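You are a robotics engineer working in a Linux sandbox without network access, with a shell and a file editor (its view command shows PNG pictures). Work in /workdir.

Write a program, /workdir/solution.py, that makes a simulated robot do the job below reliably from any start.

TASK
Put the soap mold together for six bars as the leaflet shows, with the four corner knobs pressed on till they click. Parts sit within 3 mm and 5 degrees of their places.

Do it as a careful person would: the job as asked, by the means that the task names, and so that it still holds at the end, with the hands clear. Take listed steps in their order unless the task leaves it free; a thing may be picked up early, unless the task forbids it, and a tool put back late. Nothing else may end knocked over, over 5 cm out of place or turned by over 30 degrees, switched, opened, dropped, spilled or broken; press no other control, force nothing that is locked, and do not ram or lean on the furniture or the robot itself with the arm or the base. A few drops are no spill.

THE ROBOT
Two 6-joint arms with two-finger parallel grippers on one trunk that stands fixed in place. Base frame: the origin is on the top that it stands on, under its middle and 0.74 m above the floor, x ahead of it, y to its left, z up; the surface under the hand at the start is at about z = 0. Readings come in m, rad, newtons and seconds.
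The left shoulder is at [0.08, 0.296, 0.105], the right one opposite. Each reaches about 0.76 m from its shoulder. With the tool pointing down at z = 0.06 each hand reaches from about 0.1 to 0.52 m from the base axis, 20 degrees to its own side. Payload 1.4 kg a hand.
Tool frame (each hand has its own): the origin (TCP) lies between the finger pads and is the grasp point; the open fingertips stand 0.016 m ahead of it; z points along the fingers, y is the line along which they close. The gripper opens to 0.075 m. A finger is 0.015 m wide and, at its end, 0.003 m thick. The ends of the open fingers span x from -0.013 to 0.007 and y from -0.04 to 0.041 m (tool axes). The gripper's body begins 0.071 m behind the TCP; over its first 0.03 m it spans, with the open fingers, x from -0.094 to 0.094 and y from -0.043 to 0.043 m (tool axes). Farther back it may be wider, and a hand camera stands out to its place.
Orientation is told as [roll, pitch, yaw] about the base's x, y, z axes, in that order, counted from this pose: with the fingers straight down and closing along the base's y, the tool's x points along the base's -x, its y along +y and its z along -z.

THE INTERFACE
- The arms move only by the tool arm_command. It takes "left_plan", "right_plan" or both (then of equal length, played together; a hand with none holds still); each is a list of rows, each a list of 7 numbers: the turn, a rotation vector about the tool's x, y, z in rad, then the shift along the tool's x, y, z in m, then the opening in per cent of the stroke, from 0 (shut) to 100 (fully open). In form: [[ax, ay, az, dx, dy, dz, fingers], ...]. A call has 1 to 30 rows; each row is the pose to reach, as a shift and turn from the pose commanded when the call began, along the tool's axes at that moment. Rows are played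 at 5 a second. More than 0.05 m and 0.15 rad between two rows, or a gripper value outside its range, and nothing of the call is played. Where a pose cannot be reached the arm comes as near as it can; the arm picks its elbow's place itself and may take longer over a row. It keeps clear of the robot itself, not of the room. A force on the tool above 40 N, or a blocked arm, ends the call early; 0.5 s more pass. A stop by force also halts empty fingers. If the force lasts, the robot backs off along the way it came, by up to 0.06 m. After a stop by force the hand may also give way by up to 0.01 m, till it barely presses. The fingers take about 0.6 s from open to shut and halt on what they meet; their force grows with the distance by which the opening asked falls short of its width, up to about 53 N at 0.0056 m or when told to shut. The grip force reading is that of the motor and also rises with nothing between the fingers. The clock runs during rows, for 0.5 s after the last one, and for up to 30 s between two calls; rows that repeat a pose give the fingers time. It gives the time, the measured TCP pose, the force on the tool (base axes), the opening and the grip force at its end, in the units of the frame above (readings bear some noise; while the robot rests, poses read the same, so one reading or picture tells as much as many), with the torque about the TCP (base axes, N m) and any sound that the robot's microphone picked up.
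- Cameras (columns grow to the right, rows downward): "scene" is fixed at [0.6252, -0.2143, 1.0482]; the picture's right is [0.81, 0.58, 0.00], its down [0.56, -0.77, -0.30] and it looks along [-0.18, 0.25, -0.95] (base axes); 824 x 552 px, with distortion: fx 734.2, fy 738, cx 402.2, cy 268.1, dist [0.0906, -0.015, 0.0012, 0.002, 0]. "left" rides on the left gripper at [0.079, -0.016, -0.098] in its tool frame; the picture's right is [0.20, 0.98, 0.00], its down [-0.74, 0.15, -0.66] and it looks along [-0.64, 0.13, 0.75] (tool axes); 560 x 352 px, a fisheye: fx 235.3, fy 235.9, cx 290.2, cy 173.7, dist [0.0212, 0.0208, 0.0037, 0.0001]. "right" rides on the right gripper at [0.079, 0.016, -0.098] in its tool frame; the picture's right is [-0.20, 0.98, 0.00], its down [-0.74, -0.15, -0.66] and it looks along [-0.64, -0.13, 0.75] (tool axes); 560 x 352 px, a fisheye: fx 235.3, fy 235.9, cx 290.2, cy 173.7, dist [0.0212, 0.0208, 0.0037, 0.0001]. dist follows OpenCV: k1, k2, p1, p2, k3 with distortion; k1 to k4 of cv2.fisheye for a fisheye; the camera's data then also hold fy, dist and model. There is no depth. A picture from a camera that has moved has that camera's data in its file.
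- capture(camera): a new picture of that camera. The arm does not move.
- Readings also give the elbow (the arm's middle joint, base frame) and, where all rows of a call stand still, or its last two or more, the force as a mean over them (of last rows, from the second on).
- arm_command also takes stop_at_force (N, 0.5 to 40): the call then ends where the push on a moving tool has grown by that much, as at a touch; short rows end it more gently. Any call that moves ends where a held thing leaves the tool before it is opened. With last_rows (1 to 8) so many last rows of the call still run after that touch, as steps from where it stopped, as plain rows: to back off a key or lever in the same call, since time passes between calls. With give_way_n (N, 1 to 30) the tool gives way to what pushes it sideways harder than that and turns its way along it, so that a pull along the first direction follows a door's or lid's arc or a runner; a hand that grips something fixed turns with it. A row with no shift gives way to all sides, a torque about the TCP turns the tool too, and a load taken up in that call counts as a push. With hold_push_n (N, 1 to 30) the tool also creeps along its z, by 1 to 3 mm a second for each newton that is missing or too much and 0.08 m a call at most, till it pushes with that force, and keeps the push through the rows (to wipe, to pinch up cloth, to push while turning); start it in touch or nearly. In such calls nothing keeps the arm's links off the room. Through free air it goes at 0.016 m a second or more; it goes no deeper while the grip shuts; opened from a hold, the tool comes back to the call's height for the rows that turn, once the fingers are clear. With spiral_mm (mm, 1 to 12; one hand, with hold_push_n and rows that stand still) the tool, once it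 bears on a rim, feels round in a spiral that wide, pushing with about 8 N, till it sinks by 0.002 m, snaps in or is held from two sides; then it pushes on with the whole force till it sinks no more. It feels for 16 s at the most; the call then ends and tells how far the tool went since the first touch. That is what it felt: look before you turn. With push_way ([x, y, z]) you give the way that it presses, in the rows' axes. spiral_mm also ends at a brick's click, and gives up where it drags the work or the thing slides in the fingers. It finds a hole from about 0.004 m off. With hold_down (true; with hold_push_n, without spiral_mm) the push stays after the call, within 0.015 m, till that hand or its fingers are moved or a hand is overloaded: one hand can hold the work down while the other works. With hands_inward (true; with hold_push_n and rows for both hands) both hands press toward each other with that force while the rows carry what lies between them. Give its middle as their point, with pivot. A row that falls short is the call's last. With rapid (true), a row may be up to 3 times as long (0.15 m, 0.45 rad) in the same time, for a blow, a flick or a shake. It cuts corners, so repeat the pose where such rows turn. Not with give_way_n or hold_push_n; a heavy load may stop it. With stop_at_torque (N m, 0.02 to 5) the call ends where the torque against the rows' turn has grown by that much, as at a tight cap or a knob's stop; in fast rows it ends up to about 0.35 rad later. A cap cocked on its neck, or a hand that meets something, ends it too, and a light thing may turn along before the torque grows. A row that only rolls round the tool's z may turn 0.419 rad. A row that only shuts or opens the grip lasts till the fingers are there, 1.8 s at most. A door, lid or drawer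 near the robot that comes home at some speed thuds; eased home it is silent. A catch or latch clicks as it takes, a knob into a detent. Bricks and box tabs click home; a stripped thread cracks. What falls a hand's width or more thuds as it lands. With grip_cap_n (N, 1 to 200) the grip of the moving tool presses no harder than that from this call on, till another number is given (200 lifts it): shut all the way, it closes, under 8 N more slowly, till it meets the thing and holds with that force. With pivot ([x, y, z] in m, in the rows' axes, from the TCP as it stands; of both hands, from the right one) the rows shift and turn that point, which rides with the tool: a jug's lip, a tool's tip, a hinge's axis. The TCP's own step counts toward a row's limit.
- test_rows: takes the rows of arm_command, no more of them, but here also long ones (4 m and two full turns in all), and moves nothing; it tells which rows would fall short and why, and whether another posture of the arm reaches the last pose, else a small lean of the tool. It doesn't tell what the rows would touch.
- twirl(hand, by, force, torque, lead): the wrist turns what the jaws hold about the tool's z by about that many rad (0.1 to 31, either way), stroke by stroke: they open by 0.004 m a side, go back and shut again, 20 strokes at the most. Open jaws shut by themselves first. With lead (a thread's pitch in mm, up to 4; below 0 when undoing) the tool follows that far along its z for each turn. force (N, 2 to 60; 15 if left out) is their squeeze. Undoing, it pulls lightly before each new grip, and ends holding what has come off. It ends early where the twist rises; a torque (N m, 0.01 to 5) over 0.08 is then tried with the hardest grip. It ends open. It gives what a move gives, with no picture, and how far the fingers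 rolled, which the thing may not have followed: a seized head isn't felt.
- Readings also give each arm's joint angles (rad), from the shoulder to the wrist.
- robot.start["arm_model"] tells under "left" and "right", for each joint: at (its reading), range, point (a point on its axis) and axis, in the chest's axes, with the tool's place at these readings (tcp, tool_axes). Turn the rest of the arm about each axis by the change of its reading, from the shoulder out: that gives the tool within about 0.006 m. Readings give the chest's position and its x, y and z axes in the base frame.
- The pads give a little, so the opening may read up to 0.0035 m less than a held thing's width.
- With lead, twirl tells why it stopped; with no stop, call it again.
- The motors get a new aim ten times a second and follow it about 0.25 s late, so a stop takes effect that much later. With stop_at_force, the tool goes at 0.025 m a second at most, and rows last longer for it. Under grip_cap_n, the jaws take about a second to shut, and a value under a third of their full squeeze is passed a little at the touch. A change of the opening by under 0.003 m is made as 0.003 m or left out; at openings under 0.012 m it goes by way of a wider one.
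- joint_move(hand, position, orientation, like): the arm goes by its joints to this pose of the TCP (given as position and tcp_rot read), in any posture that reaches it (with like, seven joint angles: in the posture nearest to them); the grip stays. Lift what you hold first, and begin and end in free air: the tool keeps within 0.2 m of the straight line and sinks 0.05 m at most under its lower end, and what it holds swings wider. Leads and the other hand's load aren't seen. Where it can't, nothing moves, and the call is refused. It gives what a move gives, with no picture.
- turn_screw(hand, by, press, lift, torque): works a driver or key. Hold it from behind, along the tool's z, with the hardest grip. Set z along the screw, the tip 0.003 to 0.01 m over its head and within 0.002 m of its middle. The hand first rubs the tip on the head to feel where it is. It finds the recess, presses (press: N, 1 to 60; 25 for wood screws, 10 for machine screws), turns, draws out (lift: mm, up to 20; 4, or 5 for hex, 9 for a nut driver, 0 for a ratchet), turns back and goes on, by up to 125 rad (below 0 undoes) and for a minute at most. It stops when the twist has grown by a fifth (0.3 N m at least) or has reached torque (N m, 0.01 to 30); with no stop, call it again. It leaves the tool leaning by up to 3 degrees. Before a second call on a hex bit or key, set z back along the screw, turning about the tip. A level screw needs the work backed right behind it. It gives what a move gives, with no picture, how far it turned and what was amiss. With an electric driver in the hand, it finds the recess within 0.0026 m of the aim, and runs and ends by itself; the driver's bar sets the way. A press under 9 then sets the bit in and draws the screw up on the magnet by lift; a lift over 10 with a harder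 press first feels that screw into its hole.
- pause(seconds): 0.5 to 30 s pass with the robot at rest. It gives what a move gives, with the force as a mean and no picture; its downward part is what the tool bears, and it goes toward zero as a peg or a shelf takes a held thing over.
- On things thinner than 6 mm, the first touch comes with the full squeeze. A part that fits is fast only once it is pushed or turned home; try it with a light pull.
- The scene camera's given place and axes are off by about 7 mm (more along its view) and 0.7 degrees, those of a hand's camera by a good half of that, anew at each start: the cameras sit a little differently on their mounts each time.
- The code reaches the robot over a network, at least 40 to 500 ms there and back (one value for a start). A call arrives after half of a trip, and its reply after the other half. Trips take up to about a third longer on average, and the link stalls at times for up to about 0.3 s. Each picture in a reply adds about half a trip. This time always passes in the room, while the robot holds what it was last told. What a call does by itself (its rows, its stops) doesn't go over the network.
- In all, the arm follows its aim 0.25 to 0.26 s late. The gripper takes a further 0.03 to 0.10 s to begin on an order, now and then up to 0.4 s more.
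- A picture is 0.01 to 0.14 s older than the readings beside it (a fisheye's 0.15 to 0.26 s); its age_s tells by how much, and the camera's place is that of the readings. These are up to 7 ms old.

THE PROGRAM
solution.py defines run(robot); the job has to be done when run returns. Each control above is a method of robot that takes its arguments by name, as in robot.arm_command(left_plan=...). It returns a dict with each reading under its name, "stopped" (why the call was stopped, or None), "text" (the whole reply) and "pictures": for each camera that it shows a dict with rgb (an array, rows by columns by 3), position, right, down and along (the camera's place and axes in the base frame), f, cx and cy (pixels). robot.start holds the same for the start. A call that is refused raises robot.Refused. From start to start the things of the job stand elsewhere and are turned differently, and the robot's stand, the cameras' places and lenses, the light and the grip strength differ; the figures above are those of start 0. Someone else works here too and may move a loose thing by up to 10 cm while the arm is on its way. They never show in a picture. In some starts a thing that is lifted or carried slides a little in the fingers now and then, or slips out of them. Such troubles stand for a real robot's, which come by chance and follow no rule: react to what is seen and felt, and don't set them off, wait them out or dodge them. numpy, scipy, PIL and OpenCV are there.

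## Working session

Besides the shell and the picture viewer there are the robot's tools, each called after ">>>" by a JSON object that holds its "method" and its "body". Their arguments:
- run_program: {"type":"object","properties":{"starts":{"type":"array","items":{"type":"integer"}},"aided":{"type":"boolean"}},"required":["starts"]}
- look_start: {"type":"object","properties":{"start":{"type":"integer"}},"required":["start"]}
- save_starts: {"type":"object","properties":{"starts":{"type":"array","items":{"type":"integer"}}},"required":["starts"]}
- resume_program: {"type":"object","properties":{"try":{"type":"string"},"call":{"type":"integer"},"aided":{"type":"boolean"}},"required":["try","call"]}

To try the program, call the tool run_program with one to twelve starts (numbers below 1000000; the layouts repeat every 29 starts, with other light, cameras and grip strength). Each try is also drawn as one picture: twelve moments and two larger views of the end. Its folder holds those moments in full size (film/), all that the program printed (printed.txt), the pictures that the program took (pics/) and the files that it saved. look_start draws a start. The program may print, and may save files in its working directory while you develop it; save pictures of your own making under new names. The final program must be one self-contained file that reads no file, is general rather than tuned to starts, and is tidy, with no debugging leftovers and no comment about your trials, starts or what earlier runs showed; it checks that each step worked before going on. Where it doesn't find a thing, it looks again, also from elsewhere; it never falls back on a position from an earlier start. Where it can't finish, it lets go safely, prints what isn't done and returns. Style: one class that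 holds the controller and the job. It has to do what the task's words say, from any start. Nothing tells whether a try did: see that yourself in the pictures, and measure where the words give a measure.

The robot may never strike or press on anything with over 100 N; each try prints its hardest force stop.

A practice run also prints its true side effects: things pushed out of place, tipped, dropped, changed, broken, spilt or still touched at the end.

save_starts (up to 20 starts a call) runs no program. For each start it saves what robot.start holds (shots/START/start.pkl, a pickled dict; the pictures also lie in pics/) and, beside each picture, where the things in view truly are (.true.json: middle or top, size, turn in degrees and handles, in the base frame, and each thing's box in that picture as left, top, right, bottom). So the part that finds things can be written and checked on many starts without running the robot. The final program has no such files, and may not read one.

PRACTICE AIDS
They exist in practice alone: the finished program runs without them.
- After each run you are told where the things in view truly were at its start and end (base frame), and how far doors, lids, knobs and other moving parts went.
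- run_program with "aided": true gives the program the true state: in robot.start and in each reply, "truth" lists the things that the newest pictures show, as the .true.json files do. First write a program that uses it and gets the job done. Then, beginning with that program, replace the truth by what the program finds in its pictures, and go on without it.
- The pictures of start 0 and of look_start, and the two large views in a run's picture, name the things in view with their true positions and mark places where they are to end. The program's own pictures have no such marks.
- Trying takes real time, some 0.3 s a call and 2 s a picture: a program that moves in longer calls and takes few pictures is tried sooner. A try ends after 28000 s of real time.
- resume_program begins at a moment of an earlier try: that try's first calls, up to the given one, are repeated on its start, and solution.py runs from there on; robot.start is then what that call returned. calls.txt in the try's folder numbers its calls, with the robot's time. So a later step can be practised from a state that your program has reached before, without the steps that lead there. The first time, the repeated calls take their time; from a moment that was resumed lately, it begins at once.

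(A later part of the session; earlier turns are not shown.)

```bash
cd /workdir; cat src/b_see.py
```

```text
# ---------------------------------------------------------------- the robot and its job

OPEN = 0.075
CELL = 0.005
FLAT = (0.05, 0.05)


class MoldAssembler:
    """Sees, moves and does the job. Frames are named: the hands, their cameras and the things."""

    def __init__(self, robot):
        self.robot, self.reading = robot, robot.start
        self.random = np.random.default_rng(0)
        self.state, self.cov, self.frames = np.zeros(0), np.zeros((0, 0)), {}
        self.joints, self.offsets, self.plays, self.seen_from = {}, {}, {}, {}
        self.command, self.opening, self.widths, self.trim, self.homes, self.adrift = {}, {}, {}, {}, {}, set()
        self.barred, self.tried, self.spotted_from, self.heard = {hand: [] for hand in SIDE}, [], None, ''
        self.board_home, self.unchecked, self.orderly, self.tows, self.setbacks = None, None, None, 0, 0
        shots = robot.start['pictures']
        self.add('scene', None, camera_pose(shots['scene']), spread(0.6, (6, 6, 12)))
        for hand in SIDE:
            self.joints[hand] = self.seen_from[hand] = joints_for(hand, self.read_pose(hand))
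            self.offsets[hand], self.plays[hand] = self.allot(np.full(6, 2.2 * DEG)), self.allot(PLAY)
            self.add(hand, None, EYE, TOOL_PLAY)
            self.add(hand + ' camera', hand, inv(self.read_pose(hand)) @ camera_pose(shots[hand]),
                     spread(0.4, (2.5, 2.5, 4)))

    # ------------------------------------------------------------ what is known

    def allot(self, sigmas):
        """Adds unknowns to the filter and returns where they are."""
        start = len(self.state)
        self.state = np.r_[self.state, 0 * sigmas]
        self.cov = np.pad(self.cov, (0, len(sigmas)))
        self.cov[start:, start:] = np.diag(sigmas ** 2)
        return slice(start, len(self.state))

    def add(self, name, parent, pose, sigmas, shape=None):
        """Puts a frame at a pose in its parent, forgetting where it was."""
        if name not in self.frames:
            self.frames[name] = Data(slot=self.allot(sigmas), shape=shape)
        frame = self.frames[name]
        frame.parent, frame.rest, frame.shape = parent, pose, shape or frame.shape
        self.state[frame.slot] = self.cov[frame.slot] = self.cov[:, frame.slot] = 0
        self.doubt(name, sigmas)

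    def doubt(self, name, sigmas, axes=EYE):
        """Makes a frame's pose less sure: about its own axes, and along them or some others that are given in it."""
        slot, root = self.frames[name].slot, np.diag(sigmas)
        root[3:] = axes[:3, :3] @ root[3:]
        self.cov[slot, slot] += root @ root.T

    def fade(self, slot, sigmas, keep):
        """Lets an error that comes and goes be forgotten in part."""
        self.state[slot] *= keep
        self.cov[slot] *= keep
        self.cov[:, slot] *= keep
        self.cov[slot, slot] += np.diag(sigmas ** 2) * (1 - keep ** 2)

    def bias(self, hand):
        return self.state[self.offsets[hand]] + self.state[self.plays[hand]]

    def pose(self, name, within=None):
        return self.locate(name)[0] if within is None else inv(self.locate(within)[0]) @ self.locate(name)[0]

    def locate(self, name):
        """A frame's true pose, and the twist about the origin that each unknown gives it."""
        if name is None:
            return EYE, np.zeros((6, len(self.state)))
        frame = self.frames[name]
        pose, twists = self.locate(frame.parent)
        if name in SIDE:
            links = arm_frames(name, self.joints[name] + self.bias(name))
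            pose, axes = links[6], links[range(6), :3, AXES]
            screws = np.c_[axes, np.cross(links[:6, :3, 3], axes)]
            twists[:, self.offsets[name]] = twists[:, self.plays[name]] = screws.T
        pose = pose @ frame.rest @ from_vector(self.state[frame.slot])
        own = twists[:, frame.slot]
        own[:3, :3] = own[3:, 3:] = pose[:3, :3]
        own[3:, :3] = np.cross(pose[:3, 3], pose[:3, :3].T).T
        return pose, twists

    def things(self):
        return [name for name, frame in self.frames.items() if frame.shape and len(frame.shape.boxes)]

    def on(self, parent):
        return [name for name in self.things() if self.frames[name].parent == parent]

    def read_pose(self, hand):
        pose = shift(*self.reading[hand + '_position'])
        pose[:3, :3] = Rotation.from_euler('xyz', self.reading[hand + '_tcp_rot']).as_matrix()
        return pose @ DOWN

    def gap(self, hand):
        return self.reading[hand + '_finger_gap']

    # ------------------------------------------------------------ matching pictures

    def snap(self, camera):
        if camera in SIDE:
            keep = np.exp(-0.03 - norm(self.joints[camera] - self.seen_from[camera]) / 0.5)
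            self.fade(self.plays[camera], PLAY, keep)
            self.fade(self.frames[camera].slot, TOOL_PLAY, keep)
            self.seen_from[camera] = self.joints[camera]
        shot = self.robot.capture(camera=camera)['pictures'][camera]
        return develop(camera + ' camera' if camera in SIDE else camera, shot)

    def concealed(self, camera, points, owner=None):
        """Which points the things or the arms hide from a camera."""
        eye = self.pose(camera)[None, :3, 3]
        covers = [(name, self.frames[name].shape.boxes, 0.2 * MM) for name in self.things()
                  if name != owner or self.frames[name].shape.kind == 'solid']
        balls = [(np.linspace(start, end, 12), np.full(12, radius)) for start, end, radius in BODY[:1]]
        for hand in SIDE:
            joints = self.joints[hand] + self.bias(hand)
            middles, radii = arm_balls(hand, joints, self.gap(hand))
            balls.append((carry(arm_frames(hand, joints)[1], mesh([0], [0], [0, 0.065])), [0.05, 0.04]))
            if self.frames[camera].parent == hand:
                covers.append((hand, gripper_boxes(self.gap(hand) + 2 * MM), -1.5 * MM))
                middles, radii = middles[-6:], radii[-6:]
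            balls.append((middles, radii))
        gone = eclipsed(points, eye, *map(np.concatenate, zip(*balls)))
        for name, boxes, skin in covers:
            back = inv(self.pose(name))
            gone[~gone] = hidden(carry(back, points[~gone]), carry(back, eye)[0], boxes, skin)
        return gone

    def outline(self, picture, name):
        """Edge points of a thing that should show in the picture, some pixels apart, with their steps."""
        shape, view = self.frames[name].shape, self.pose(name, picture.camera)
        points, steps = knob_outline(inv(view)[:3, 3]) if shape is KNOB else (shape.points, shape.steps)
        pixels = project(picture, carry(view, points))
        pitch = norm(project(picture, carry(view, points + steps)) - pixels, axis=1)
        spacing = 1.5 if shape is KNOB else 4
        keep = in_view(picture, pixels) & (np.arange(len(points)) * 0.618034 % 1 < pitch / spacing)
        if len(shape.boxes):
            keep[keep] = ~self.concealed(picture.camera, carry(self.pose(name), points[keep]), name)
        return points[keep], steps[keep]

    def imaged(self, picture, name, points, steps):
        """Where edge points fall in the picture, their normals there, and how the unknowns move them in space."""
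        (pose, twists), (camera, camera_twists) = self.locate(name), self.locate(picture.camera)
        view = inv(camera) @ pose
        seen = carry(view, points)
        pixels = project(picture, seen)
        normals = (project(picture, carry(view, points + 0.1 * steps)) - pixels)[:, ::-1] * [-1, 1]
        twists = twists - camera_twists
        turns = camera[:3, :3].T @ twists[:3]
        moves = camera[:3, :3].T @ (twists[3:] + np.cross(twists[:3].T, camera[:3, 3]).T)
        return Data(seen=seen, pixels=pixels, normals=normals / (norm(normals, axis=1)[:, None] + 1e-12),
                    twists=np.r_[turns, moves])

    def guesses(self, picture, names):
        """States that lay the outlines near edges, evolved from all that the present doubt allows."""
        values, vectors = np.linalg.eigh(self.cov)
        root = vectors * np.sqrt(np.maximum(values, 0))
        seen, normals, motion = [], [], []
        for name in names:
            points, steps = self.outline(picture, name)
            some = self.random.permutation(len(points))[:max(60, 360 // len(names))]
            edge = self.imaged(picture, name, points[some], steps[some])
            twists = (edge.twists @ root).T
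            seen.append(edge.seen)
            normals.append(edge.normals)
            motion.append(np.cross(twists[:, None, :3], edge.seen) + twists[:, None, 3:])
        seen, normals, motion = np.concatenate(seen), np.concatenate(normals), np.concatenate(motion, 1)
        if len(seen) < 20:
            return []
        swing = (motion / norm(seen, axis=1)[:, None]).reshape(len(root), -1) * picture.lens['f'] / np.sqrt(len(seen))
        squares, basis = np.linalg.eigh(swing @ swing.T)
        if squares.max() < 1.5 ** 2:
            return []
        basis, sizes = basis[:, squares > 0.25], np.sqrt(squares[squares > 0.25])
        motion = np.float32(basis.T @ motion.reshape(len(root), -1))
        crowd = 1.3 * self.random.standard_normal((1500, len(sizes)))
        for grade in np.round(np.linspace(np.clip(np.log(sizes.max() / 3.75) / np.log(1.5), 0, 4), 0, 3)):
            for _ in range(4):
                pixels = project(picture, np.float32(seen) + (np.float32(crowd) @ motion).reshape(len(crowd), -1, 3))
                merit = 120 * edge_odds(picture, 1.5 ** (grade + 1), pixels, normals).mean(1) - (crowd ** 2).sum(1) / 2
                best = crowd[np.argsort(-merit)[:90]]
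                a, b, c = best[self.random.integers(len(best), size=(3, 400))]
                crowd = np.r_[best, a + 0.5 * (b - c)]
        distinct = []
        for one in best:
            if all(norm((one - other) * sizes) > 3 for other in distinct):
                distinct.append(one)
        return [self.state + root @ basis @ one for one in distinct[:3]]

    def refine(self, picture, names, start):
        """Pulls the outlines onto the picture's edges from a state. Leaves the filter as it was."""
        prior, self.state = self.state, start
        unit = np.eye(len(prior))
        for turn, reach in enumerate((4, 3, 3, 2, 2, 2)):
            if turn in (0, 3):
                outlines = {name: self.outline(picture, name) for name in names}
            fit = Data(information={}, quality={}, counts={}, score=0)
            pull = 0 * prior
            for name, (points, steps) in outlines.items():
                fit.counts[name], fit.quality[name] = len(points), 0
                if len(points) < 8:
                    continue
                edge = self.imaged(picture, name, points, steps)
                miss, clear = nearest_edges(picture, edge.pixels, edge.normals, reach)
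                slopes = np.stack([((project(picture, edge.seen + step) - edge.pixels) * edge.normals).sum(1) / 1e-5
                                   for step in 1e-5 * np.eye(3)], 1)
                slopes = np.c_[np.cross(edge.seen, slopes), slopes]
                weighted = slopes.T * clear / (1 + (miss / (0.35 * reach)) ** 2) / (0.5 * reach) ** 2
                fit.information[name] = edge.twists.T @ (weighted @ slopes) @ edge.twists
                pull += edge.twists.T @ (weighted @ miss)
                hits = np.sqrt(clear) * np.exp(-miss ** 2 / 1.6)
                fit.quality[name] = hits.mean()
                fit.score += 0.5 * (hits - 0.35).sum()
            information = sum(fit.information.values(), 0 * unit)
            gain = np.linalg.solve(information @ self.cov + unit, pull + information @ (self.state - prior))
            self.state = prior + self.cov @ gain
        fit.state, self.state = self.state, prior
        fit.score -= gain @ self.cov @ gain / 2
        return fit

    def match(self, picture, names):
        starts = [self.state] + self.guesses(picture, names)
        return max((self.refine(picture, names, start) for start in starts), key=lambda fit: fit.score)

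    def fitted(self, name, fit):
        """The pose that a fit gives to a thing which has no parent."""
        return self.frames[name].rest @ from_vector(fit.state[self.frames[name].slot])

    def learn(self, picture, names, fit=None):
        """Matches things in a picture, learns from those that fit and returns their names."""
        fit = fit or self.match(picture, names)
        good = [name for name in names if fit.quality[name] > GOOD_FIT]
        if good and any(name not in good for name in fit.information):
            fit = self.refine(picture, good, fit.state)
        if good:
            information = sum(fit.information.values(), 0 * self.cov)
            cov = np.linalg.solve(self.cov @ information + np.eye(len(self.state)), self.cov)
            self.state, self.cov = fit.state, (cov + cov.T) / 2
        return good

    # ------------------------------------------------------------ searching the table

    def overhead(self, picture, cell=CELL):
        """Returns the table's grid and a function that lays a colour cue, as seen at some height, onto it."""
        grid = np.stack(np.meshgrid(np.arange(-0.1, 1.1, cell), np.arange(-0.5, 0.8, cell), indexing='ij'), -1)
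        view = inv(self.pose(picture.camera))

        def lay(image, height):
            pixels = project(picture, carry(view, np.dstack([grid, np.full(grid.shape[:2], height)])))
            return sample(image, pixels), in_view(picture, pixels)

        colours, seen = lay(picture.smooth, 0)
        middle = seen & (abs(grid - [0.45, 0]) < [0.35, 0.3]).all(2)
        colours = colours[middle] if middle.sum() > 100 else picture.smooth.reshape(-1, 3)
        tint = colours[:, 0] / (colours[:, 2] + 1)
        cues = colour_cues(picture.smooth, np.median(colours[tint <= np.percentile(tint, 60)], 0) + 1)
        return grid, lambda cue, height: np.multiply(*lay(np.float32(cues[cue]), height))

    def candidates(self, picture, name, near=None):
        """The likeliest poses of a flat-standing thing, by its colours."""
        grid, lay = self.overhead(picture)
        layers = {key: lay(*key) for key in {patch[:2] for patch in PATTERNS[name]}}
        span = np.arange(-50, 51) * CELL
        best, best_yaw = np.full(grid.shape[:2], -9.), np.zeros(grid.shape[:2])
        for yaw in np.arange(0, 180 if name == 'base' else 360, 5) * DEG:
            u = np.add.outer(span * np.cos(yaw), span * np.sin(yaw))
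            v = np.add.outer(-span * np.sin(yaw), span * np.cos(yaw))
            kernels = dict.fromkeys(layers, 0)
            for cue, height, x, y, half_x, half_y, weight in PATTERNS[name]:
                patch = (abs(u - x) < half_x) & (abs(v - y) < half_y)
                kernels[cue, height] += weight * patch / patch.sum()
            votes = sum(cv2.filter2D(layers[key], -1, np.float32(kernels[key]), borderType=cv2.BORDER_CONSTANT)
                        for key in layers)
            if name == 'leaflet':  # it stands along a wall, and its print shows from the front only
                votes -= 2 * abs(wrap(yaw, np.pi / 2))
                towards = self.pose(picture.camera)[:2, 3] - grid
                votes[towards @ [np.sin(yaw), -np.cos(yaw)] < 0.5 * norm(towards, axis=2)] = -9
            best, best_yaw = np.maximum(best, votes), np.where(votes > best, yaw, best_yaw)
        if near is not None:
            best[norm(grid - near, axis=2) > 0.2] = -9
        poses = []
        for _ in range(9 if name == 'leaflet' else 3):
            cell = np.unravel_index(best.argmax(), best.shape)
            poses.append(planar(*grid[cell], best_yaw[cell]))
            best[norm(grid - grid[cell], axis=2) < 0.03] = -9
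        return poses

    def find(self, picture, name):
        """Searches a picture for the base, a board or the leaflet. Tells whether it is there."""
        before = self.pose(name) if name in self.things() else None
        poses = self.candidates(picture, name, None if before is None else before[:2, 3])
        loose = spread((1, 0.3, 4), (30, 25, 3)) if name == 'leaflet' else spread(FLAT + (4,), (6, 6, 0.2))
        if before is None:
            self.add(name, None, EYE, loose, SHAPES[name])
            for index, (kind, stand) in enumerate(STANDS.get(name, ())):
                self.add(f'{kind} {index}', name, stand, IN_CLIPS, PLATES[kind])
        elif name != 'leaflet':
            period = np.pi if name == 'base' else np.pi / 2
            poses = [planar(*pose[:2, 3], yaw_of(before) + wrap(yaw_of(pose) - yaw_of(before), period))
                     for pose in poses]
        if before is None and name in STANDS:
            poses = [pose @ spin(Z, turn) for pose in poses for turn in (0, np.pi)]
        names, trials = self.family(name), []
        for pose in poses + ([] if before is None else [before]):
            self.add(name, None, pose, loose)
            fit = self.match(picture, names)
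            trials.append((fit.score, level(self.fitted(name, fit))))
        self.add(name, None, max(trials, key=lambda trial: trial[0])[1], loose)
        fit = self.match(picture, names)
        if fit.quality[name] > SURE_FIT:
            return bool(self.learn(picture, names, fit))
        if before is None:
            for part in names:
                self.frames[part].shape = None
        else:
            self.add(name, None, before, loose)
        return False

    def dark_spots(self, picture):
        """Where a picture shows spots of a knob's size that are darker than all around, the likeliest first."""
        cell, height = 2 * MM, 0.016
        grid, lay = self.overhead(picture, cell)
        dark, votes = lay('dark', height), 0
        for angle in np.arange(16) * np.pi / 8:
            steps = np.outer([6 * MM, 10 * MM, 13 * MM, 22 * MM], [np.cos(angle), np.sin(angle)]) / cell
            *inside, outside = (np.roll(dark, step, (0, 1)) for step in np.int32(steps.round()))
            contrast = (np.max(inside, 0) + np.mean(inside, 0)) / 2 - outside
            votes = votes + np.interp(contrast, (-0.2, 0, 0.3, 0.8), (-0.45, 0, 0.7, 1)) / 16
        votes = cv2.blur(votes, (3, 3)) - cv2.blur(lay('green', height) + lay('wood', height) ** 4 / 2, (9, 9))
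        peaks = (votes == cv2.dilate(votes, np.ones((15, 15)))) & (votes > 0.45)
        places = np.c_[grid[peaks], np.full(peaks.sum(), height)]
        strayed = distance_to(SHAPES['short board'].boxes[:1], carry(inv(self.pose('short board')), places))
        merits = votes[peaks] - 0.7 * np.clip(strayed - 0.03, 0, 0.5)
        rays, tries = self.pose(picture.camera)[:3, 3] - places, self.tries_at(places)
        outside = np.min([distance_to_rod(places, start, end) - radius for start, end, radius in BODY], 0) > -3 * MM
        likely = ((merits > 0.45) & (tries <= self.setbacks) & (rays[:, Z] > 0.45 * norm(rays, axis=1)) & outside
                  & (self.room_at(places) > 0) & ~self.concealed(picture.camera, places))
        return places[likely][np.argsort((0.1 * tries - merits)[likely])]

    def tries_at(self, places):
        """How often the hands have gone for a knob at some places in vain."""
        return (norm(places[..., None, :2] - np.reshape(self.tried, (-1, 2)), axis=-1) < 0.02).sum(-1)

    def spot_knobs(self, picture):
        """Notes, roughly, where the loose knobs are."""
        names = [name for name in KNOBS if name not in self.frames or self.frames[name].parent is None]
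        for name in self.waiting('knob'):
            if name in names:
                self.frames[name].shape = None
        places = []
        for place in self.dark_spots(picture):
            if all(norm((place - other)[:2]) > 0.02 for other in places):
                places.append(place)
        for name, place in zip(names, places):
            self.add(name, None, shift(*place), spread(0, 4), KNOB)
        self.spotted_from = self.pose(picture.camera)[:3, 3]

    def knob_rests(self, place, eye):
        """How a knob that an eye spotted at a place may lie: flat, on its side or leaning on a board's edge."""
        rests = []
        board = min((self.pose(name) for name in STANDS), key=lambda pose: norm(pose[:3, 3] - place))
        local = carry(inv(board), place[None])[0, :2]
        beyond = abs(local) - SHAPES['short board'].boxes[0, 1, :2]
        for floor, possible in ((0, beyond.max() > 0), (BOARD_TOP, beyond.max() < 0.012)):
            if possible:
                rests += [(floor, 0, 0, (0.3, 0.3))] + [(floor, yaw, 88 * DEG, (8, 2)) for yaw in HEADINGS[:12:2]]
        for axis in (X, Y):
            if -0.008 < beyond[axis] < 0.025 and beyond.max() < 0.025:
                outward = yaw_of(board) + axis * np.pi / 2 + np.pi * (local[axis] < 0)
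                rests.append((0, outward, 32 * DEG, (4, 5)))
        for floor, yaw, tilt, doubt in rests:
            middle = eye + (place - eye) * (floor + knob_height(tilt) - eye[Z]) / (place - eye)[Z]
            yield shift(*middle) @ spin(Z, yaw) @ spin(Y, tilt), spread(doubt + (0,), 0)

    def hole_shows(self, picture, name):
        """Whether the face of a knob that is turned to the camera has the hole in its middle."""
        view = self.pose(name, picture.camera)
        radii, angles = np.meshgrid(np.r_[1:4.1:0.5, 7:12] * MM, HEADINGS)
        face = np.sign(inv(view)[Z, 3]) * KNOB_HALF
        points = np.dstack([radii * np.cos(angles), radii * np.sin(angles), 0 * radii + face])
        light = sample(picture.smooth, project(picture, carry(view, points))).mean(2)
        log('     face', round(np.percentile(light[:, :7], 5) / np.median(light[:, 7:]), 2), np.median(light[:, 7:]), (inv(view)[:3, 3] / norm(view[:3, 3])).round(2))
        return np.percentile(light[:, :7], 5) < 0.73 * np.median(light[:, 7:])

    def tell_faces(self, picture, name):
        """Turns a knob's frame over if the picture shows that its hole is on the other side. Tells whether it did."""
        eye = self.pose(picture.camera, name)[:3, 3]
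        wrong = abs(eye[Z]) > 0.4 * norm(eye) and self.hole_shows(picture, name) != (eye[Z] < 0)
        if wrong:
            self.add(name, None, self.pose(name) @ spin(Y, np.pi), spread((3, 3, 0), 2))
        return wrong

    def looks_black(self, picture, name):
        """Whether the picture is dark within a knob's outline."""
        inside, light = mesh(*[(-7 * MM, 0, 7 * MM)] * 2, (-4 * MM, 0, 4 * MM)), picture.smooth.max(2)
        pixels = project(picture, carry(self.pose(name, picture.camera), inside))
        log('     black', round(np.percentile(sample(light, pixels[None]), 80) / np.percentile(light, 75), 2))
        return np.percentile(sample(light, pixels[None]), 80) < 0.6 * np.percentile(light, 75)

    def make_out(self, picture, name, place, eye):
        """Finds from a hand's picture how a knob lies that an eye spotted at a place. Tells whether there is one."""
        def suppose(pose, sigmas):
            self.add(name, None, pose, sigmas, KNOB)
            self.doubt(name, spread(0, (doubt, doubt, 0.5)), inv(pose))

        trials, doubt = [], 4 if eye[Z] > SHELF else 12
        for rest in self.knob_rests(place, eye):
            suppose(*rest)
            trials.append((self.match(picture, [name]).score, rest))
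        log('     rests', ' '.join(f'{np.arccos(rest[0][2, 2]) / DEG:.0f}/{rest[0][2, 3] / MM:.0f}:{score:.0f}' for score, rest in trials))
        score, rest = max(trials, key=lambda trial: trial[0])
        suppose(*rest)
        if score > 4 and self.learn(picture, [name]) and self.looks_black(picture, name):
            self.tell_faces(picture, name)
            return True
        self.frames[name].shape = None
        return False

    # ------------------------------------------------------------ searching for a plate that got away

    def lose(self, name):
        """Forgets all about a part but where it was last."""
        self.add(name, None, self.pose(name), spread(0, 0))
        self.frames[name].shape = self.unchecked = None

    def unexplained(self, picture, wanted=True):
        """A copy of a picture in which only edges count that belong to no known thing."""
        free = np.ones(picture.size[::-1], np.uint8)
        hand = self.frames[picture.camera].parent
        for name in self.things() + [f'{hand} fingers'] * bool(hand):
            edge = self.imaged(picture, name, *self.outline(picture, name))
            dashes = edge.pixels[:, None] + edge.normals[:, None, ::-1] * [[4, -4], [-4, 4]]
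            cv2.polylines(free, np.int32(dashes.round()), False, 0, 3)
        return Data(**{**vars(picture), 'wanted': (free > 0) & wanted, 'gaps': None, 'odds': {}})

    def strew(self, pose, reach, count):
        """Random poses in which a plate may have come to rest round a pose, most of them flat or upright."""
        wild, normal = self.random.random(count), self.random.standard_normal((5, count))
        yaw = yaw_of(pose) + self.random.choice([0, np.pi], count) + 2 * normal[0] * wild * self.random.random(count)
        roll = self.random.choice([-np.pi / 2, 0, np.pi / 2], count) + 0.5 * normal[1] * self.random.random(count)
        x, y = (pose @ MIDDLE)[:2, 3:] + reach * wild * normal[2:4]
        poses = planar(x, y, yaw) @ spin(Y, 0.15 * normal[4]) @ spin(X, roll) @ inv(MIDDLE)
        lowest = carry(poses, mesh([-0.05, 0.05], [0], [0, WIDTH]))[..., Z].min(1)
        return shift(z=self.random.choice([3, 3, 12, 24, 40, 75], count) * MM - lowest) @ poses

    def hunt(self, shape, pictures, poses):
        """Varies many poses of a plate till they fit the pictures. Returns the fittest, the best first."""
        def merits(poses):
            lowest = carry(poses, mesh([-shape.half, shape.half], [0], [0, WIDTH]))[..., Z].min(1)
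            return 10 * np.minimum(lowest + 3 * MM, 0) - lowest + sum(
                plate_support(picture, shape, inv(self.pose(picture.camera)) @ poses, blur * coarse)
                for picture, coarse in zip(pictures, (1, 1.5)))

        for blur, keep, rounds in ((5, 800, 6), (3.4, 250, 12), (2.2, 100, 14)):
            poses = poses[np.argsort(-piecewise(merits, poses))[:keep]]
            for _ in range(rounds):
                tries = np.repeat(poses, 7, 0)
                sizes = self.random.random((len(tries), 1)) * (self.random.random((len(tries), 7)) < 0.6)
                steps = self.random.normal(0, np.r_[spread((7, 3, 3), 1.8), 0.007] * blur * sizes)
                steps[::7] = 0
                tries = self.along_sight(tries, steps[:, 6]) @ MIDDLE @ from_vector(steps[:, :6]) @ inv(MIDDLE)
                poses = tries[7 * np.arange(keep) + piecewise(merits, tries).reshape(keep, 7).argmax(1)]
        return poses[np.argsort(-merits(poses))]

    def along_sight(self, poses, shares):
        """Poses moved away from the scene camera by shares of their distance."""
        return shift(*shares * (poses[:, :3, 3] - self.pose('scene')[:3, 3]).T) @ poses

    def levelled(self, name, pose):
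        """A plate's pose made quite flat or upright on what is under it, and how much that leaves in doubt."""
        roll = np.round(np.arctan2(pose[Z, Y], pose[Z, Z]) / (np.pi / 2)) * np.pi / 2
        flat, (x, y, _) = abs(np.sin(roll)) > 0.5, (pose @ MIDDLE)[:3, 3]
        floor = max(z for z in (0, BOARD_TOP, FLOOR) if z == 0 or self.room_at(np.array([[x, y, z - MM]]), [name]) < 0)
        height = floor + (PLATES[name[:-2]].thickness if flat else WIDTH) / 2
        return (planar(x, y, yaw_of(pose), height) @ spin(X, roll) @ inv(MIDDLE),
                spread((0.5, 3, 0.5), (5, 0.5, 5)) if flat else spread((0.5, 0.5, 3), (5, 5, 0.5)))

    def settle(self, picture, name, poses):
        """Puts a plate where it best fits a picture: at one of the poses, in its clips, or in or over a seat."""
        shape, (board, stand), distinct = PLATES[name[:-2]], clips_of(name), []
        for pose in poses:
            points = carry(pose, shape.inside)
            room = self.room_at(points, [name]).min()
            if len(distinct) < 6 and room > -2.5 * MM and min(room, points[:, Z].min()) < 0.025 and all(
                    abs(carry(other @ HALF_TURNS, shape.inside) - points).max((1, 2)).min() > 0.012
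                    for other in distinct):
                distinct.append(pose)
        rests = [(0, pose, spread(3, 3)) for pose in distinct] + [(5, self.pose(board) @ stand, SLIPPED)]
        rests += [(5, *self.levelled(name, pose)) for pose in distinct[:4]]
        for seat in self.free_seats(name[:-2]):
            seat = self.pose('base') @ seat
            rests += [(5, seat, spread(1, 1)), (0, seat @ shift(z=0.02), np.hypot(SLID, spread(2, 2)))]
        trials = []
        for favour, *rest in rests:
            self.add(name, None, *rest, shape)
            fit = self.match(picture, [name])
            trials.append((favour + fit.score - 0.1 * fit.counts[name] - 8 * (rest[0][Z, Z] < -0.7), rest))
        self.add(name, None, *max(trials, key=lambda trial: trial[0])[1])
        return self.match(picture, [name])
```

View /workdir/runs/037_start455/o008.jpg

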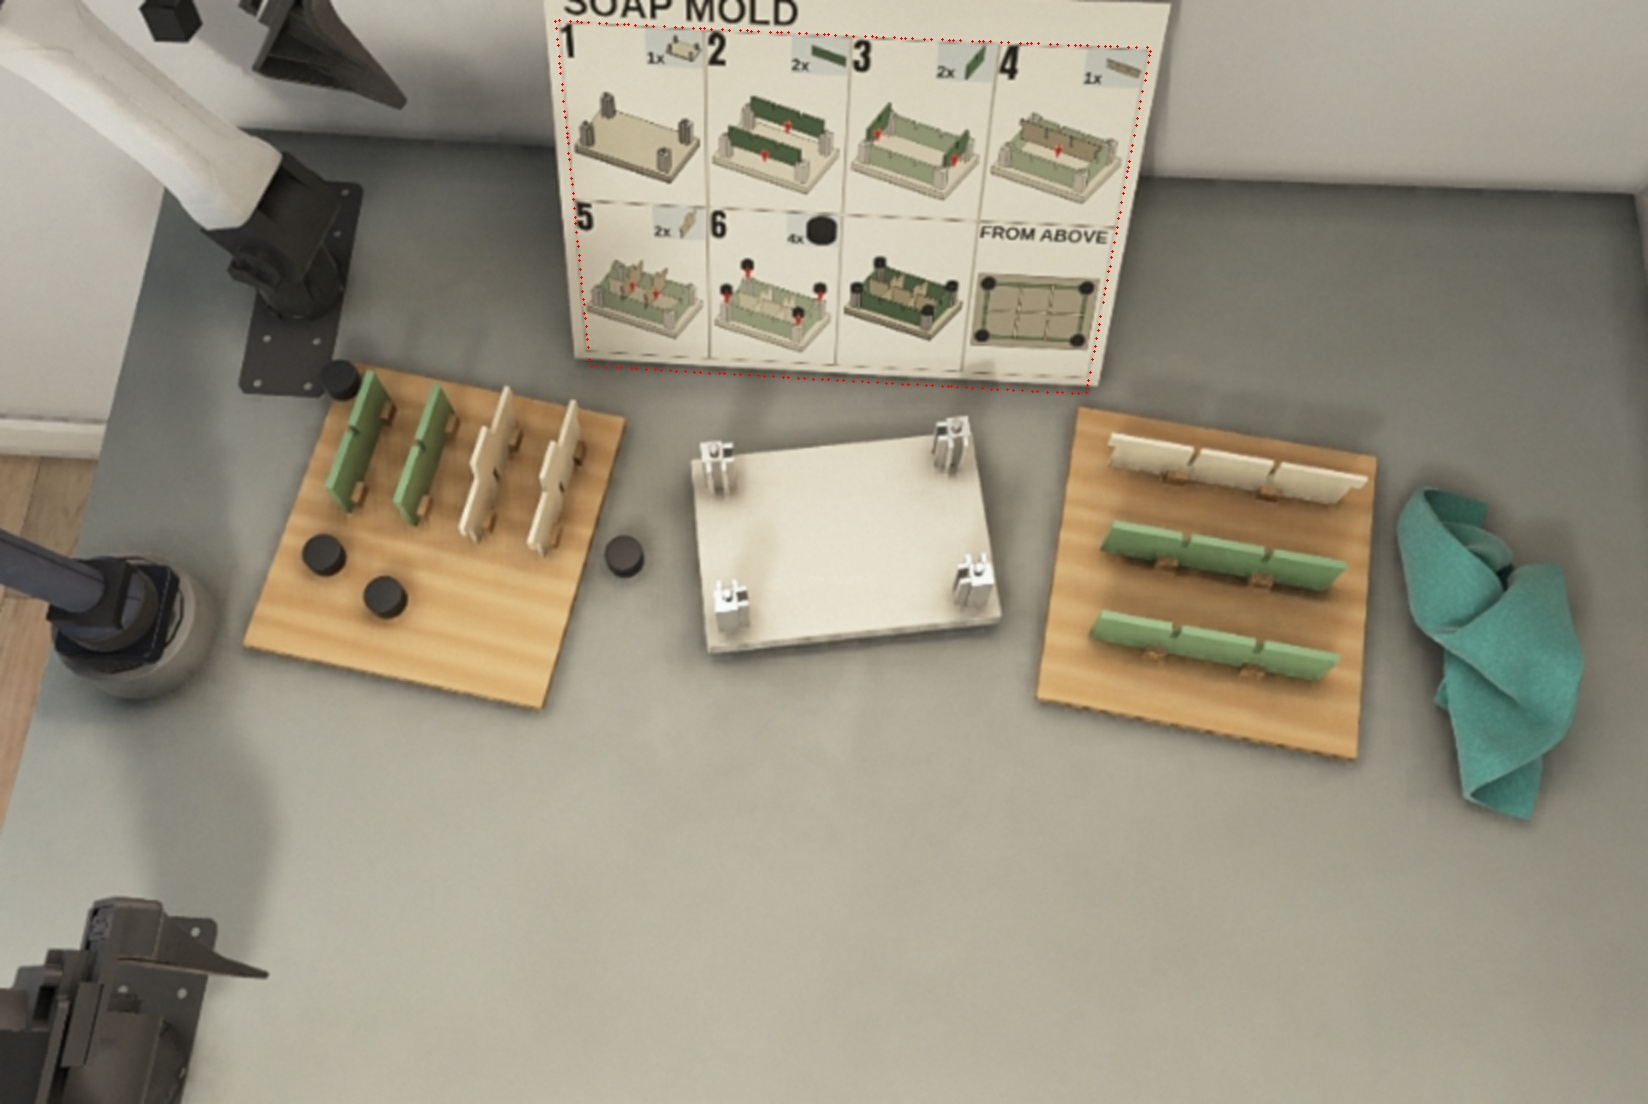

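```bash
cd /workdir; cat src/c_move.py
```

```text
    def family(self, name):
        return [part for part in [name] + self.on(name) if part in self.things() and part not in KNOBS]

    def in_sight(self, picture, groups):
        return [name for group in groups for name in self.family(group) if len(self.outline(picture, name)[0]) >= 25]

    def learn_around(self, picture, groups):
        names = self.in_sight(picture, groups)
        if names:
            self.learn(picture, names)

    def check_grip(self, picture, name):
        """Finds how a held part sits in the fingers: as it did, or after a small or a large slide."""
        cov, trials = self.cov, []
        order = [0, 2, 1, 3, 5, 4] if by_edges(self.pose(self.frames[name].parent, name)) else range(6)
        for sigmas, handicap in ((IN_HAND, 0), (SLIPPED, 5), (SLID, 7)):
            self.cov = cov.copy()
            self.doubt(name, sigmas[order])
            fit = self.match(picture, [name])
            trials.append((fit.score - handicap, self.cov, fit))
        if max(trial[0] for trial in trials) > trials[0][0]: log('     slip', [round(trial[0], 1) for trial in trials], (max(trials, key=lambda trial: trial[0])[2].state[self.frames[name].slot] / spread(1, 1)).round(1))
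        _, self.cov, fit = max(trials, key=lambda trial: trial[0])
        if not self.learn(picture, [name], fit):
            raise RuntimeError(f'the {name} is not in the fingers as expected')

    def look(self, hand, target, wide=False):
        """Takes a picture with a hand's camera and matches what the hand holds, a thing and its neighbours."""
        def named(groups):
            return list(dict.fromkeys([target] + self.in_sight(picture, groups)))

        picture, group = self.snap(hand), self.frames[target].parent or target
        for name in self.in_sight(picture, self.on(hand)):
            self.check_grip(picture, name)
        names = named([group, 'base', *STANDS] if wide else [group])
        for name in names:
            self.doubt(name, CREEP)
        fit = self.match(picture, names)
        if fit.quality[target] < GOOD_FIT:
            self.doubt(group, spread(FLAT + (4,), (12, 12, 0)))
            self.doubt(target, 2 * IN_CLIPS)
            self.fade(self.plays[hand], 2 * PLAY, 0.5)
            names = named([group, 'base', *STANDS])
            fit = self.match(picture, names)
        if fit.quality[target] < GOOD_FIT:
            if target[:-2] in PLATES and group not in SIDE:
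                self.lose(target)
            raise RuntimeError(f'the {target} is not where it was expected')
        self.learn(picture, names, fit)
        return picture

    def survey(self):
        """Parks both arms and finds the things again: in the scene picture, else from the hands."""
        for hand in SIDE:
            self.park(hand)
        picture, plates = self.snap('scene'), [name for name in self.frames if name[:-2] in PLATES]
        for name in set(plates) & set(self.on(None)):
            self.lose(name)
        for name in [name for name in SHAPES if not self.refind(picture, name)]:
            if not any(self.find(view, name) for view in self.lookouts()):
                raise RuntimeError(f'the {name} cannot be found')
        if all(self.frames[name].parent in SHAPES for name in plates):
            self.orderly = picture
        self.spot_knobs(picture)
        for name in [name for name in plates if not self.frames[name].shape]:
            self.find_plate(picture, name)

    def refind(self, picture, name):
        if name in self.things():
            self.doubt(name, spread(FLAT + (1,), (3, 3, 0)))
            for part in self.on(name) if name in STANDS else ():
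                self.doubt(part, spread((1.5, 0, 0.3), (4, 0.5, 0)))
            fit = self.match(picture, self.family(name))
            if fit.quality[name] > 0.65:
                return bool(self.learn(picture, self.family(name), fit))
        return self.find(picture, name)

    def views_of(self, place, distance, gap):
        """The hands and tool poses, with merits, that look at a place from a distance or else from farther."""
        headings, tilts = mesh(HEADINGS, np.arange(-35, 56, 5) * DEG).T
        tools, views = backed(pinching(place, headings, tilts), distance), []
        for hand in [hand for hand in SIDE if not self.on(hand)]:
            joints = joints_for(hand, tools)
            merits = np.minimum(self.ease(hand, tools), 8 * self.clearance(hand, joints, gap).clip(-1, 0.03))
            views += [(merit - 0.02 * abs(turn) - 0.05 * abs(tilt - 20 * DEG), hand, tool)
                      for merit, turn, tilt, tool in zip(merits, joints[:, 5], tilts, tools) if merit > 0]
        return views if views or distance > 0.15 else self.views_of(place, distance + 0.055, gap)

    def view(self, hand, tool, gap):
        """A picture from a tool pose, with the base and the boards in it matched."""
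        self.opening[hand] = 100 * gap / OPEN
        self.travel(hand, tool)
        picture = self.snap(hand)
        self.learn_around(picture, ['base', *STANDS])
        return picture

    def find_plate(self, scene, name):
        """Searches for a lost plate where the scene has changed, then makes sure from close by how it lies."""
        shape, last = PLATES[name[:-2]], self.pose(name)
        news = self.unexplained(scene, changed(scene, self.orderly))
        poses = self.hunt(shape, [news], self.strew(last, 0.08 + 0.02 * self.setbacks, 30000))
        likely = self.fitted(name, self.settle(scene, name, poses))
        self.add(name, None, last, spread(0, 0))
        self.frames[name].shape = None
        for _, hand, tool in self.ranked(self.views_of((likely @ MIDDLE)[:3, 3], 0.12, OPEN))[:1]:
            picture, poses = self.view(hand, tool, OPEN), np.repeat(poses, 30, 0)
            poses = self.along_sight(poses, self.random.normal(0, 0.025, len(poses)))
            poses = np.r_[poses, self.strew(likely, 0.04, 15000)]
            fit = self.settle(picture, name, [last, *self.hunt(shape, [news, self.unexplained(picture)], poses)])
            log('   found', name, round(fit.quality[name], 2), fit.counts[name], (likely @ MIDDLE)[:3, 3], (self.pose(name) @ MIDDLE)[:3, 3], round(np.arccos(self.pose(name)[2, 2].clip(-1, 1)) / DEG))
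            if fit.quality[name] > SURE_FIT and fit.counts[name] > 30:
                self.learn(picture, [name], fit)
                self.doubt(name, spread(1.5, 1.5))
                return self.assign(name)
        self.add(name, None, last, spread(0, 0))
        self.frames[name].shape = None
        raise RuntimeError(f'the {name} cannot be found')

    def assign(self, name):
        """Counts a plate that was found in its clips or home in a seat to its board or to the mold."""
        board, stand = clips_of(name)
        homes = [('base', seat, spread(2, (3, 3, 2.5))) for seat in self.free_seats(name[:-2])]
        for (host, home, limits), turn in product(homes + [(board, stand, spread((6, 2, 4), (20, 4, 3)))], HALF_TURNS):
            off = to_vector(inv(home) @ self.pose(name, host) @ turn)
            if (abs(off) < limits).all():
                return self.add(name, host, home @ shift(off[3] * (host == board)), IN_CLIPS)

    def lookouts(self):
        """Moves the free hands over the table, place by place. Gives the hand's picture and the scene camera's."""
        posture, headings = (PEERING, (-70, -35, 0, 35)) if 'leaflet' in self.things() else (FOLDED, (-30, 0))
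        for heading, hand, own in product(headings, SIDE, (True, False)):
            joints = np.r_[SIDE[hand] * heading * DEG, posture]
            if self.on(hand) or self.clearance(hand, joints, OPEN) < 0.01:
                continue
            self.opening[hand] = 100
            self.park(OTHER[hand])
            self.travel_to_joints(hand, joints + self.bias(hand))
            picture = self.snap(hand if own else 'scene')
            self.learn_around(picture, [name for name in SHAPES if own and name in self.things()])
            yield picture

    # ------------------------------------------------------------ keeping clear

    def ease(self, hand, poses):
        """How far an arm is from its limits, and from postures that it was not let into, at some true tool poses."""
        joints = joints_for(hand, poses) - self.bias(hand)
        return np.min([slack(joints)] + [2 * abs(joints - barred).max(-1) - 0.4 for barred in self.barred[hand]], 0)

    def room_at(self, points, ignore=()):
        """Distance from points to the nearest thing or foot of the robot, as far as it is under 10 cm."""
        room = np.min([distance_to_rod(points, foot, foot + [0, 0, 0.05]) for foot in FEET], 0) - 0.055
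        for name in self.things():
            if name not in ignore:
                boxes, local = self.frames[name].shape.boxes, carry(inv(self.pose(name)), points)
                gaps = distance_to(np.array([[boxes[:, 0].min(0), boxes[:, 1].max(0)]]), local)
                gaps[gaps < 0.1] = distance_to(boxes, local[gaps < 0.1])
                room = np.minimum(room, gaps)
        return room

    def room_left(self, points):
        """Distance from points to the table, the shelf over it and the walls behind the leaflet and to its right."""
        rooms = [points[..., Z], SHELF - points[..., Z]]
        if 'leaflet' in self.things():
            right, back, _, place = self.pose('leaflet')[:3].T
            rooms += [0.085 - (points - place) @ back.round(), CORNER @ abs(right.round()) - points @ right.round()]
        return np.min(rooms, 0)

    def leeway(self, hand, readings, gap, other=None):
        """How far an arm is from being stopped for the robot's body or the other arm, parked or at given readings."""
        middles, radii = arm_balls(hand, readings, gap)
        others, other_radii = arm_balls(OTHER[hand], self.homes[OTHER[hand]] if other is None else other,
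                                        self.gap(OTHER[hand]))
        margins = np.where(np.maximum.outer(radii, other_radii) > 0.03, 0.043, 0.012)
        room = (norm(middles[..., None, :] - others, axis=-1) - other_radii - margins).min(-1)
        for start, end, radius in BODY:
            room[..., :-2] = np.minimum(room, distance_to_rod(middles, start, end) - radius)[..., :-2]
        return (room - radii).min(-1)

    def clearance(self, hand, joints, gap=None, ignore=(), other=None):
        """How far an arm and its load are from everything else at each of some true joint angles."""
        gap = self.gap(hand) if gap is None else gap
        middles, radii = arm_balls(hand, joints, gap)
        tool = arm_frames(hand, joints)[..., 6, :, :]
        for name in set(self.on(hand)) - set(ignore):
            boxes = self.frames[name].shape.boxes
            (x0, y0, z0), (x1, y1, z1) = boxes[:, 0].min(0), boxes[:, 1].max(0)
            hull = np.array(list(product(np.linspace(x0, x1, 9), (y0, y1), (z0, z1))))
            middles = np.concatenate([middles, carry(tool @ self.pose(name, hand), hull)], -2)
            radii = np.r_[radii, np.zeros(len(hull))]
        room = np.minimum(self.room_at(middles, [*ignore, *self.on(hand)]), self.room_left(middles))
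        return np.minimum((room - radii).min(-1), self.leeway(hand, joints - self.bias(hand), gap, other))

    def route(self, hand, start, end):
        """A way through joint space that keeps clear: direct, over random via points, or over the best ones varied."""
        def dense(vias, step):
            corners = [start, *vias, end]
            legs = [np.linspace(a, b, int(abs((b - a) * [2, 2, 1.5, 1, 1, 1]).max() / step) + 2)
                    for a, b in zip(corners, corners[1:])]
            return np.concatenate([legs[0]] + [leg[1:] for leg in legs[1:]])

        def lacks(way, margins):
            """For each margin, how much room and slack the way lacks. Near its ends it needs less."""
            places = arm_frames(hand, way)[:, 6, :3, 3]
            near_ends = (at_ends - 2 * MM + 0.1 * norm(places[:, None] - places[[0, -1]], axis=2)).min(1)
            room = np.minimum.outer(margins, near_ends) - self.clearance(hand, way, other=other)
            return np.maximum(room, 0).sum(1) + 0.1 * np.maximum(least_slack - slack(way - self.bias(hand)), 0).sum()

        def lifted(joints, bold):
            pose = arm_frames(hand, joints)[6]
            inward = (root_of(hand) - pose[:3, 3]) * [1, 1, 0] * self.random.uniform(-0.3 * bold, 0.3)
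            pose = shift(*inward + [0, 0, self.random.uniform(0.01, 0.04 + 0.15 * bold)]) @ pose
            return joints_for(hand, pose) + np.eye(6)[0] * self.random.normal(0, 0.5 * bold)

        ends, other, best = np.array([start, end]), self.joints[OTHER[hand]], (np.inf, [])
        at_ends = self.clearance(hand, ends, other=other)
        least_slack = min(0.05, slack(ends - self.bias(hand)).min() - 0.01)
        for bold in np.linspace(0, 1, 1200):
            if bold < 0.1 or self.random.random() < 0.3:
                vias = [lifted(start, bold), lifted(end, bold)]
                vias.insert(1, np.mean(vias, 0) + bold * self.random.normal([0, -0.2, 0, 0, 0, 0], 0.4))
                vias = [via for via in vias if bold and self.random.random() < 0.6]
            else:
                vias = list(best[1])
                index = self.random.integers(len(vias) + 1)
                if len(vias) < 4 and (index == len(vias) or self.random.random() < 0.2):
                    vias.insert(index, np.average([start, *vias, end][index:index + 2], 0, self.random.random(2)))
                index = min(index, len(vias) - 1)
                vias[index] = vias[index] + self.random.normal(0, self.random.uniform(0.02, 0.25), 6)
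            margins = np.array([0.025 - 0.015 * bold, 0.025])
            lack = lacks(dense(vias, 0.24), margins) * 4
            if lack[0] == 0 or lack[1] < best[0]:
                lack = lacks(dense(vias, 0.06), margins)
            if lack[0] == 0:
                return dense(vias, 0.06)
            best = min(best, (lack[1], vias), key=lambda trial: trial[0])
        raise RuntimeError(f'the {hand} arm finds no clear way')

    # ------------------------------------------------------------ moving

    def note(self, reply):
        self.reading = reply
        self.heard += ' '.join(line for line in reply['text'].splitlines() if line.startswith('heard'))
        self.joints = {hand: joints_for(hand, self.read_pose(hand)) for hand in SIDE}

    def send(self, hand, poses, **options):
        """Commands tool poses, one a row, in the robot's own uncorrected terms."""
        for first in range(0, len(poses), 30):
            part = poses[first:first + 30]
            rows = np.c_[to_vector(inv(self.command[hand]) @ part), np.full(len(part), self.opening[hand])]
            self.note(self.robot.arm_command(**{hand + '_plan': rows.tolist()}, **options))
            self.command[hand] = part[-1]
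            stopped, refused = self.reading['stopped'], 'would meet' in self.reading['text']
            if stopped or refused or 'out of reach' in self.reading['text']:
                self.command[hand], self.trim[hand] = self.read_pose(hand), np.zeros(6)
                self.adrift.add(hand)
                if stopped or norm((self.command[hand] - part[-1])[:3, 3]) > 0.015:
                    self.barred[hand] += [joints_for(hand, poses[-1])] * refused
                    raise RuntimeError(f"the {hand} arm was stopped: {stopped or 'it cannot go there'}")

    def permitted(self, hand, goal):
        """Whether the robot would let a tool go straight to a true pose."""
        move = to_vector(inv(self.command[hand]) @ arm_frames(hand, self.aim(hand, goal))[6])
        return 'fall short' not in self.robot.test_rows(**{hand + '_plan': [[*move.tolist(), 0]]})['text']

    def synchronise(self, hand):
        """In free air, makes the commanded pose a known one, with the elbow well bent the usual way."""
        joints = self.joints[hand] + max(0.8 - self.joints[hand][2], 0) * np.array([0, -0.6, 1, -0.5, 0, 0])
        joints = np.clip(joints, LOWEST + 0.02, HIGHEST - 0.02)
        pose, (q1, q2, q3, q4, q5, q6), side = arm_frames(hand, joints)[6], joints.tolist(), -SIDE[hand]
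        self.note(self.robot.joint_move(
            hand=hand, position=pose[:3, 3].tolist(), like=[side * q1, q2, 0, q3, q4, side * q5 + np.pi / 2, side * q6],
            orientation=Rotation.from_matrix((pose @ DOWN)[:3, :3]).as_euler('xyz').tolist()))
        self.command[hand] = pose
        self.adrift.discard(hand)

    def aim(self, hand, poses):
        """The joint readings at which the tool truly has these poses."""
        return joints_for(hand, poses @ inv(from_vector(self.state[self.frames[hand].slot]))) - self.bias(hand)

    def follow(self, hand, joints, step=0.03, rest=1):
        """Commands a way of joint readings in rows of about the given length, then rests for some rows."""
        poses = np.r_[self.command[hand][None], arm_frames(hand, np.clip(joints, LOWEST, HIGHEST))[:, 6]]
        rows = []
        for start, end in zip(poses, poses[1:]):
            move = to_vector(inv(start) @ end)
            count = int(max(norm(move[:3]) / 4, norm(move[3:])) / step) + 1
            rows.extend(between(start, end, np.arange(1, count + 1) / count))
        self.send(hand, np.array(rows + rows[-1:] * rest))

    def travel_to_joints(self, hand, end):
        if hand in self.adrift:
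            self.synchronise(hand)
        way = self.route(hand, self.joints[hand] + self.bias(hand), end)
        self.trim[hand] = np.zeros(6)
        self.follow(hand, np.r_[way[2:-1:2], way[-1:]] - self.bias(hand), rest=2)

    def travel(self, hand, goal, alone=True):
        """Brings a tool to a true pose by a clear way, as a rule with the other arm parked."""
        if alone:
            self.park(OTHER[hand])
        end = self.aim(hand, goal) + self.bias(hand)
        if self.ease(hand, goal) < 0 or self.clearance(hand, end, self.opening[hand] * OPEN / 100) < -2 * MM:
            raise RuntimeError(f'the {hand} hand cannot reach its goal')
        self.travel_to_joints(hand, end)
        if norm((self.pose(hand) - goal)[:3, 3]) > 0.02:
            self.adrift.add(hand)
            raise RuntimeError(f'the {hand} hand has not arrived')

    def park(self, hand):
        if abs(self.joints[hand] - self.homes[hand]).max() > 0.1:
            self.travel_to_joints(hand, self.homes[hand] + self.bias(hand))

    def glide(self, hand, goal, step=0.008):
        """Moves a tool straight to a true pose."""
        self.follow(hand, self.aim(hand, goal[None]) + self.trim[hand], step)

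    def steer(self, hand, goal):
        """Glides to a true pose and learns what the joints' friction takes away. Returns the distance left."""
        self.glide(hand, goal)
        self.trim[hand] = np.clip(self.trim[hand] + 0.8 * (self.aim(hand, goal) - self.joints[hand]), -0.02, 0.02)
        return norm((self.pose(hand) - goal)[:3, 3])

    def relax(self, hand):
        """Commands the pose that the hand has, so that it stops pushing."""
        self.trim[hand] = np.zeros(6)
        self.follow(hand, self.joints[hand][None], 0.008)

    def rise(self, hand, height, step=0.012):
        """Moves a tool straight up, and back towards the shoulder as far as its reach demands."""
        pose = self.pose(hand)
        inward = (root_of(hand) - pose[:3, 3]) * [1, 1, 0]
        goals = shift(*(np.outer(np.linspace(0, 0.2, 21), inward) + [0, 0, height]).T) @ pose
        self.glide(hand, goals[np.argmax(self.ease(hand, goals) > min(0.05, self.ease(hand, pose)))], step)

    def set_gap(self, hand, gap):
        self.opening[hand] = 100 * gap / OPEN
        self.send(hand, np.tile(self.command[hand], (4, 1, 1)))

    def prepare(self):
        """Calibrates the hand cameras by the open fingers and folds both arms up, away from the table."""
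        for hand in SIDE:
            self.opening[hand], self.trim[hand] = 100, np.zeros(6)
            self.homes[hand] = np.r_[self.joints[hand][0], FOLDED]
            self.synchronise(hand)
            self.follow(hand, np.linspace(self.joints[hand], self.homes[hand], 10)[1:])
            self.add(hand + ' fingers', hand, EYE, spread(0, 0.1), finger_shape(hand))
            self.learn(self.snap(hand), [hand + ' fingers'])
        if self.find(self.snap('scene'), 'leaflet'):
            self.homes = {hand: self.out_of_view(hand) for hand in SIDE}

    def out_of_view(self, hand):
        """Where an arm is parked best: where it is or, if it hides less of the table there, turned outward."""
        def shadow(joints):
            return eclipsed(table, self.pose('scene')[:3, 3], *arm_balls(hand, joints, OPEN)).mean()

        table = mesh(np.arange(0.1, 0.9, 0.02), np.arange(-0.26, 0.66, 0.02), [0.12])
        table = table[self.room_left(table) > 0.1] * [1, 1, 0]
        homes = [np.r_[SIDE[hand] * turn * DEG, posture] for turn in (30, 60, 90) for posture in (FOLDED, PEERING)]
        options = [(shadow(home) + 0.04, home) for home in homes if self.clearance(hand, home) > 0.04]
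        return min(options + [(shadow(self.homes[hand]), self.homes[hand])], key=lambda option: option[0])[1]
```

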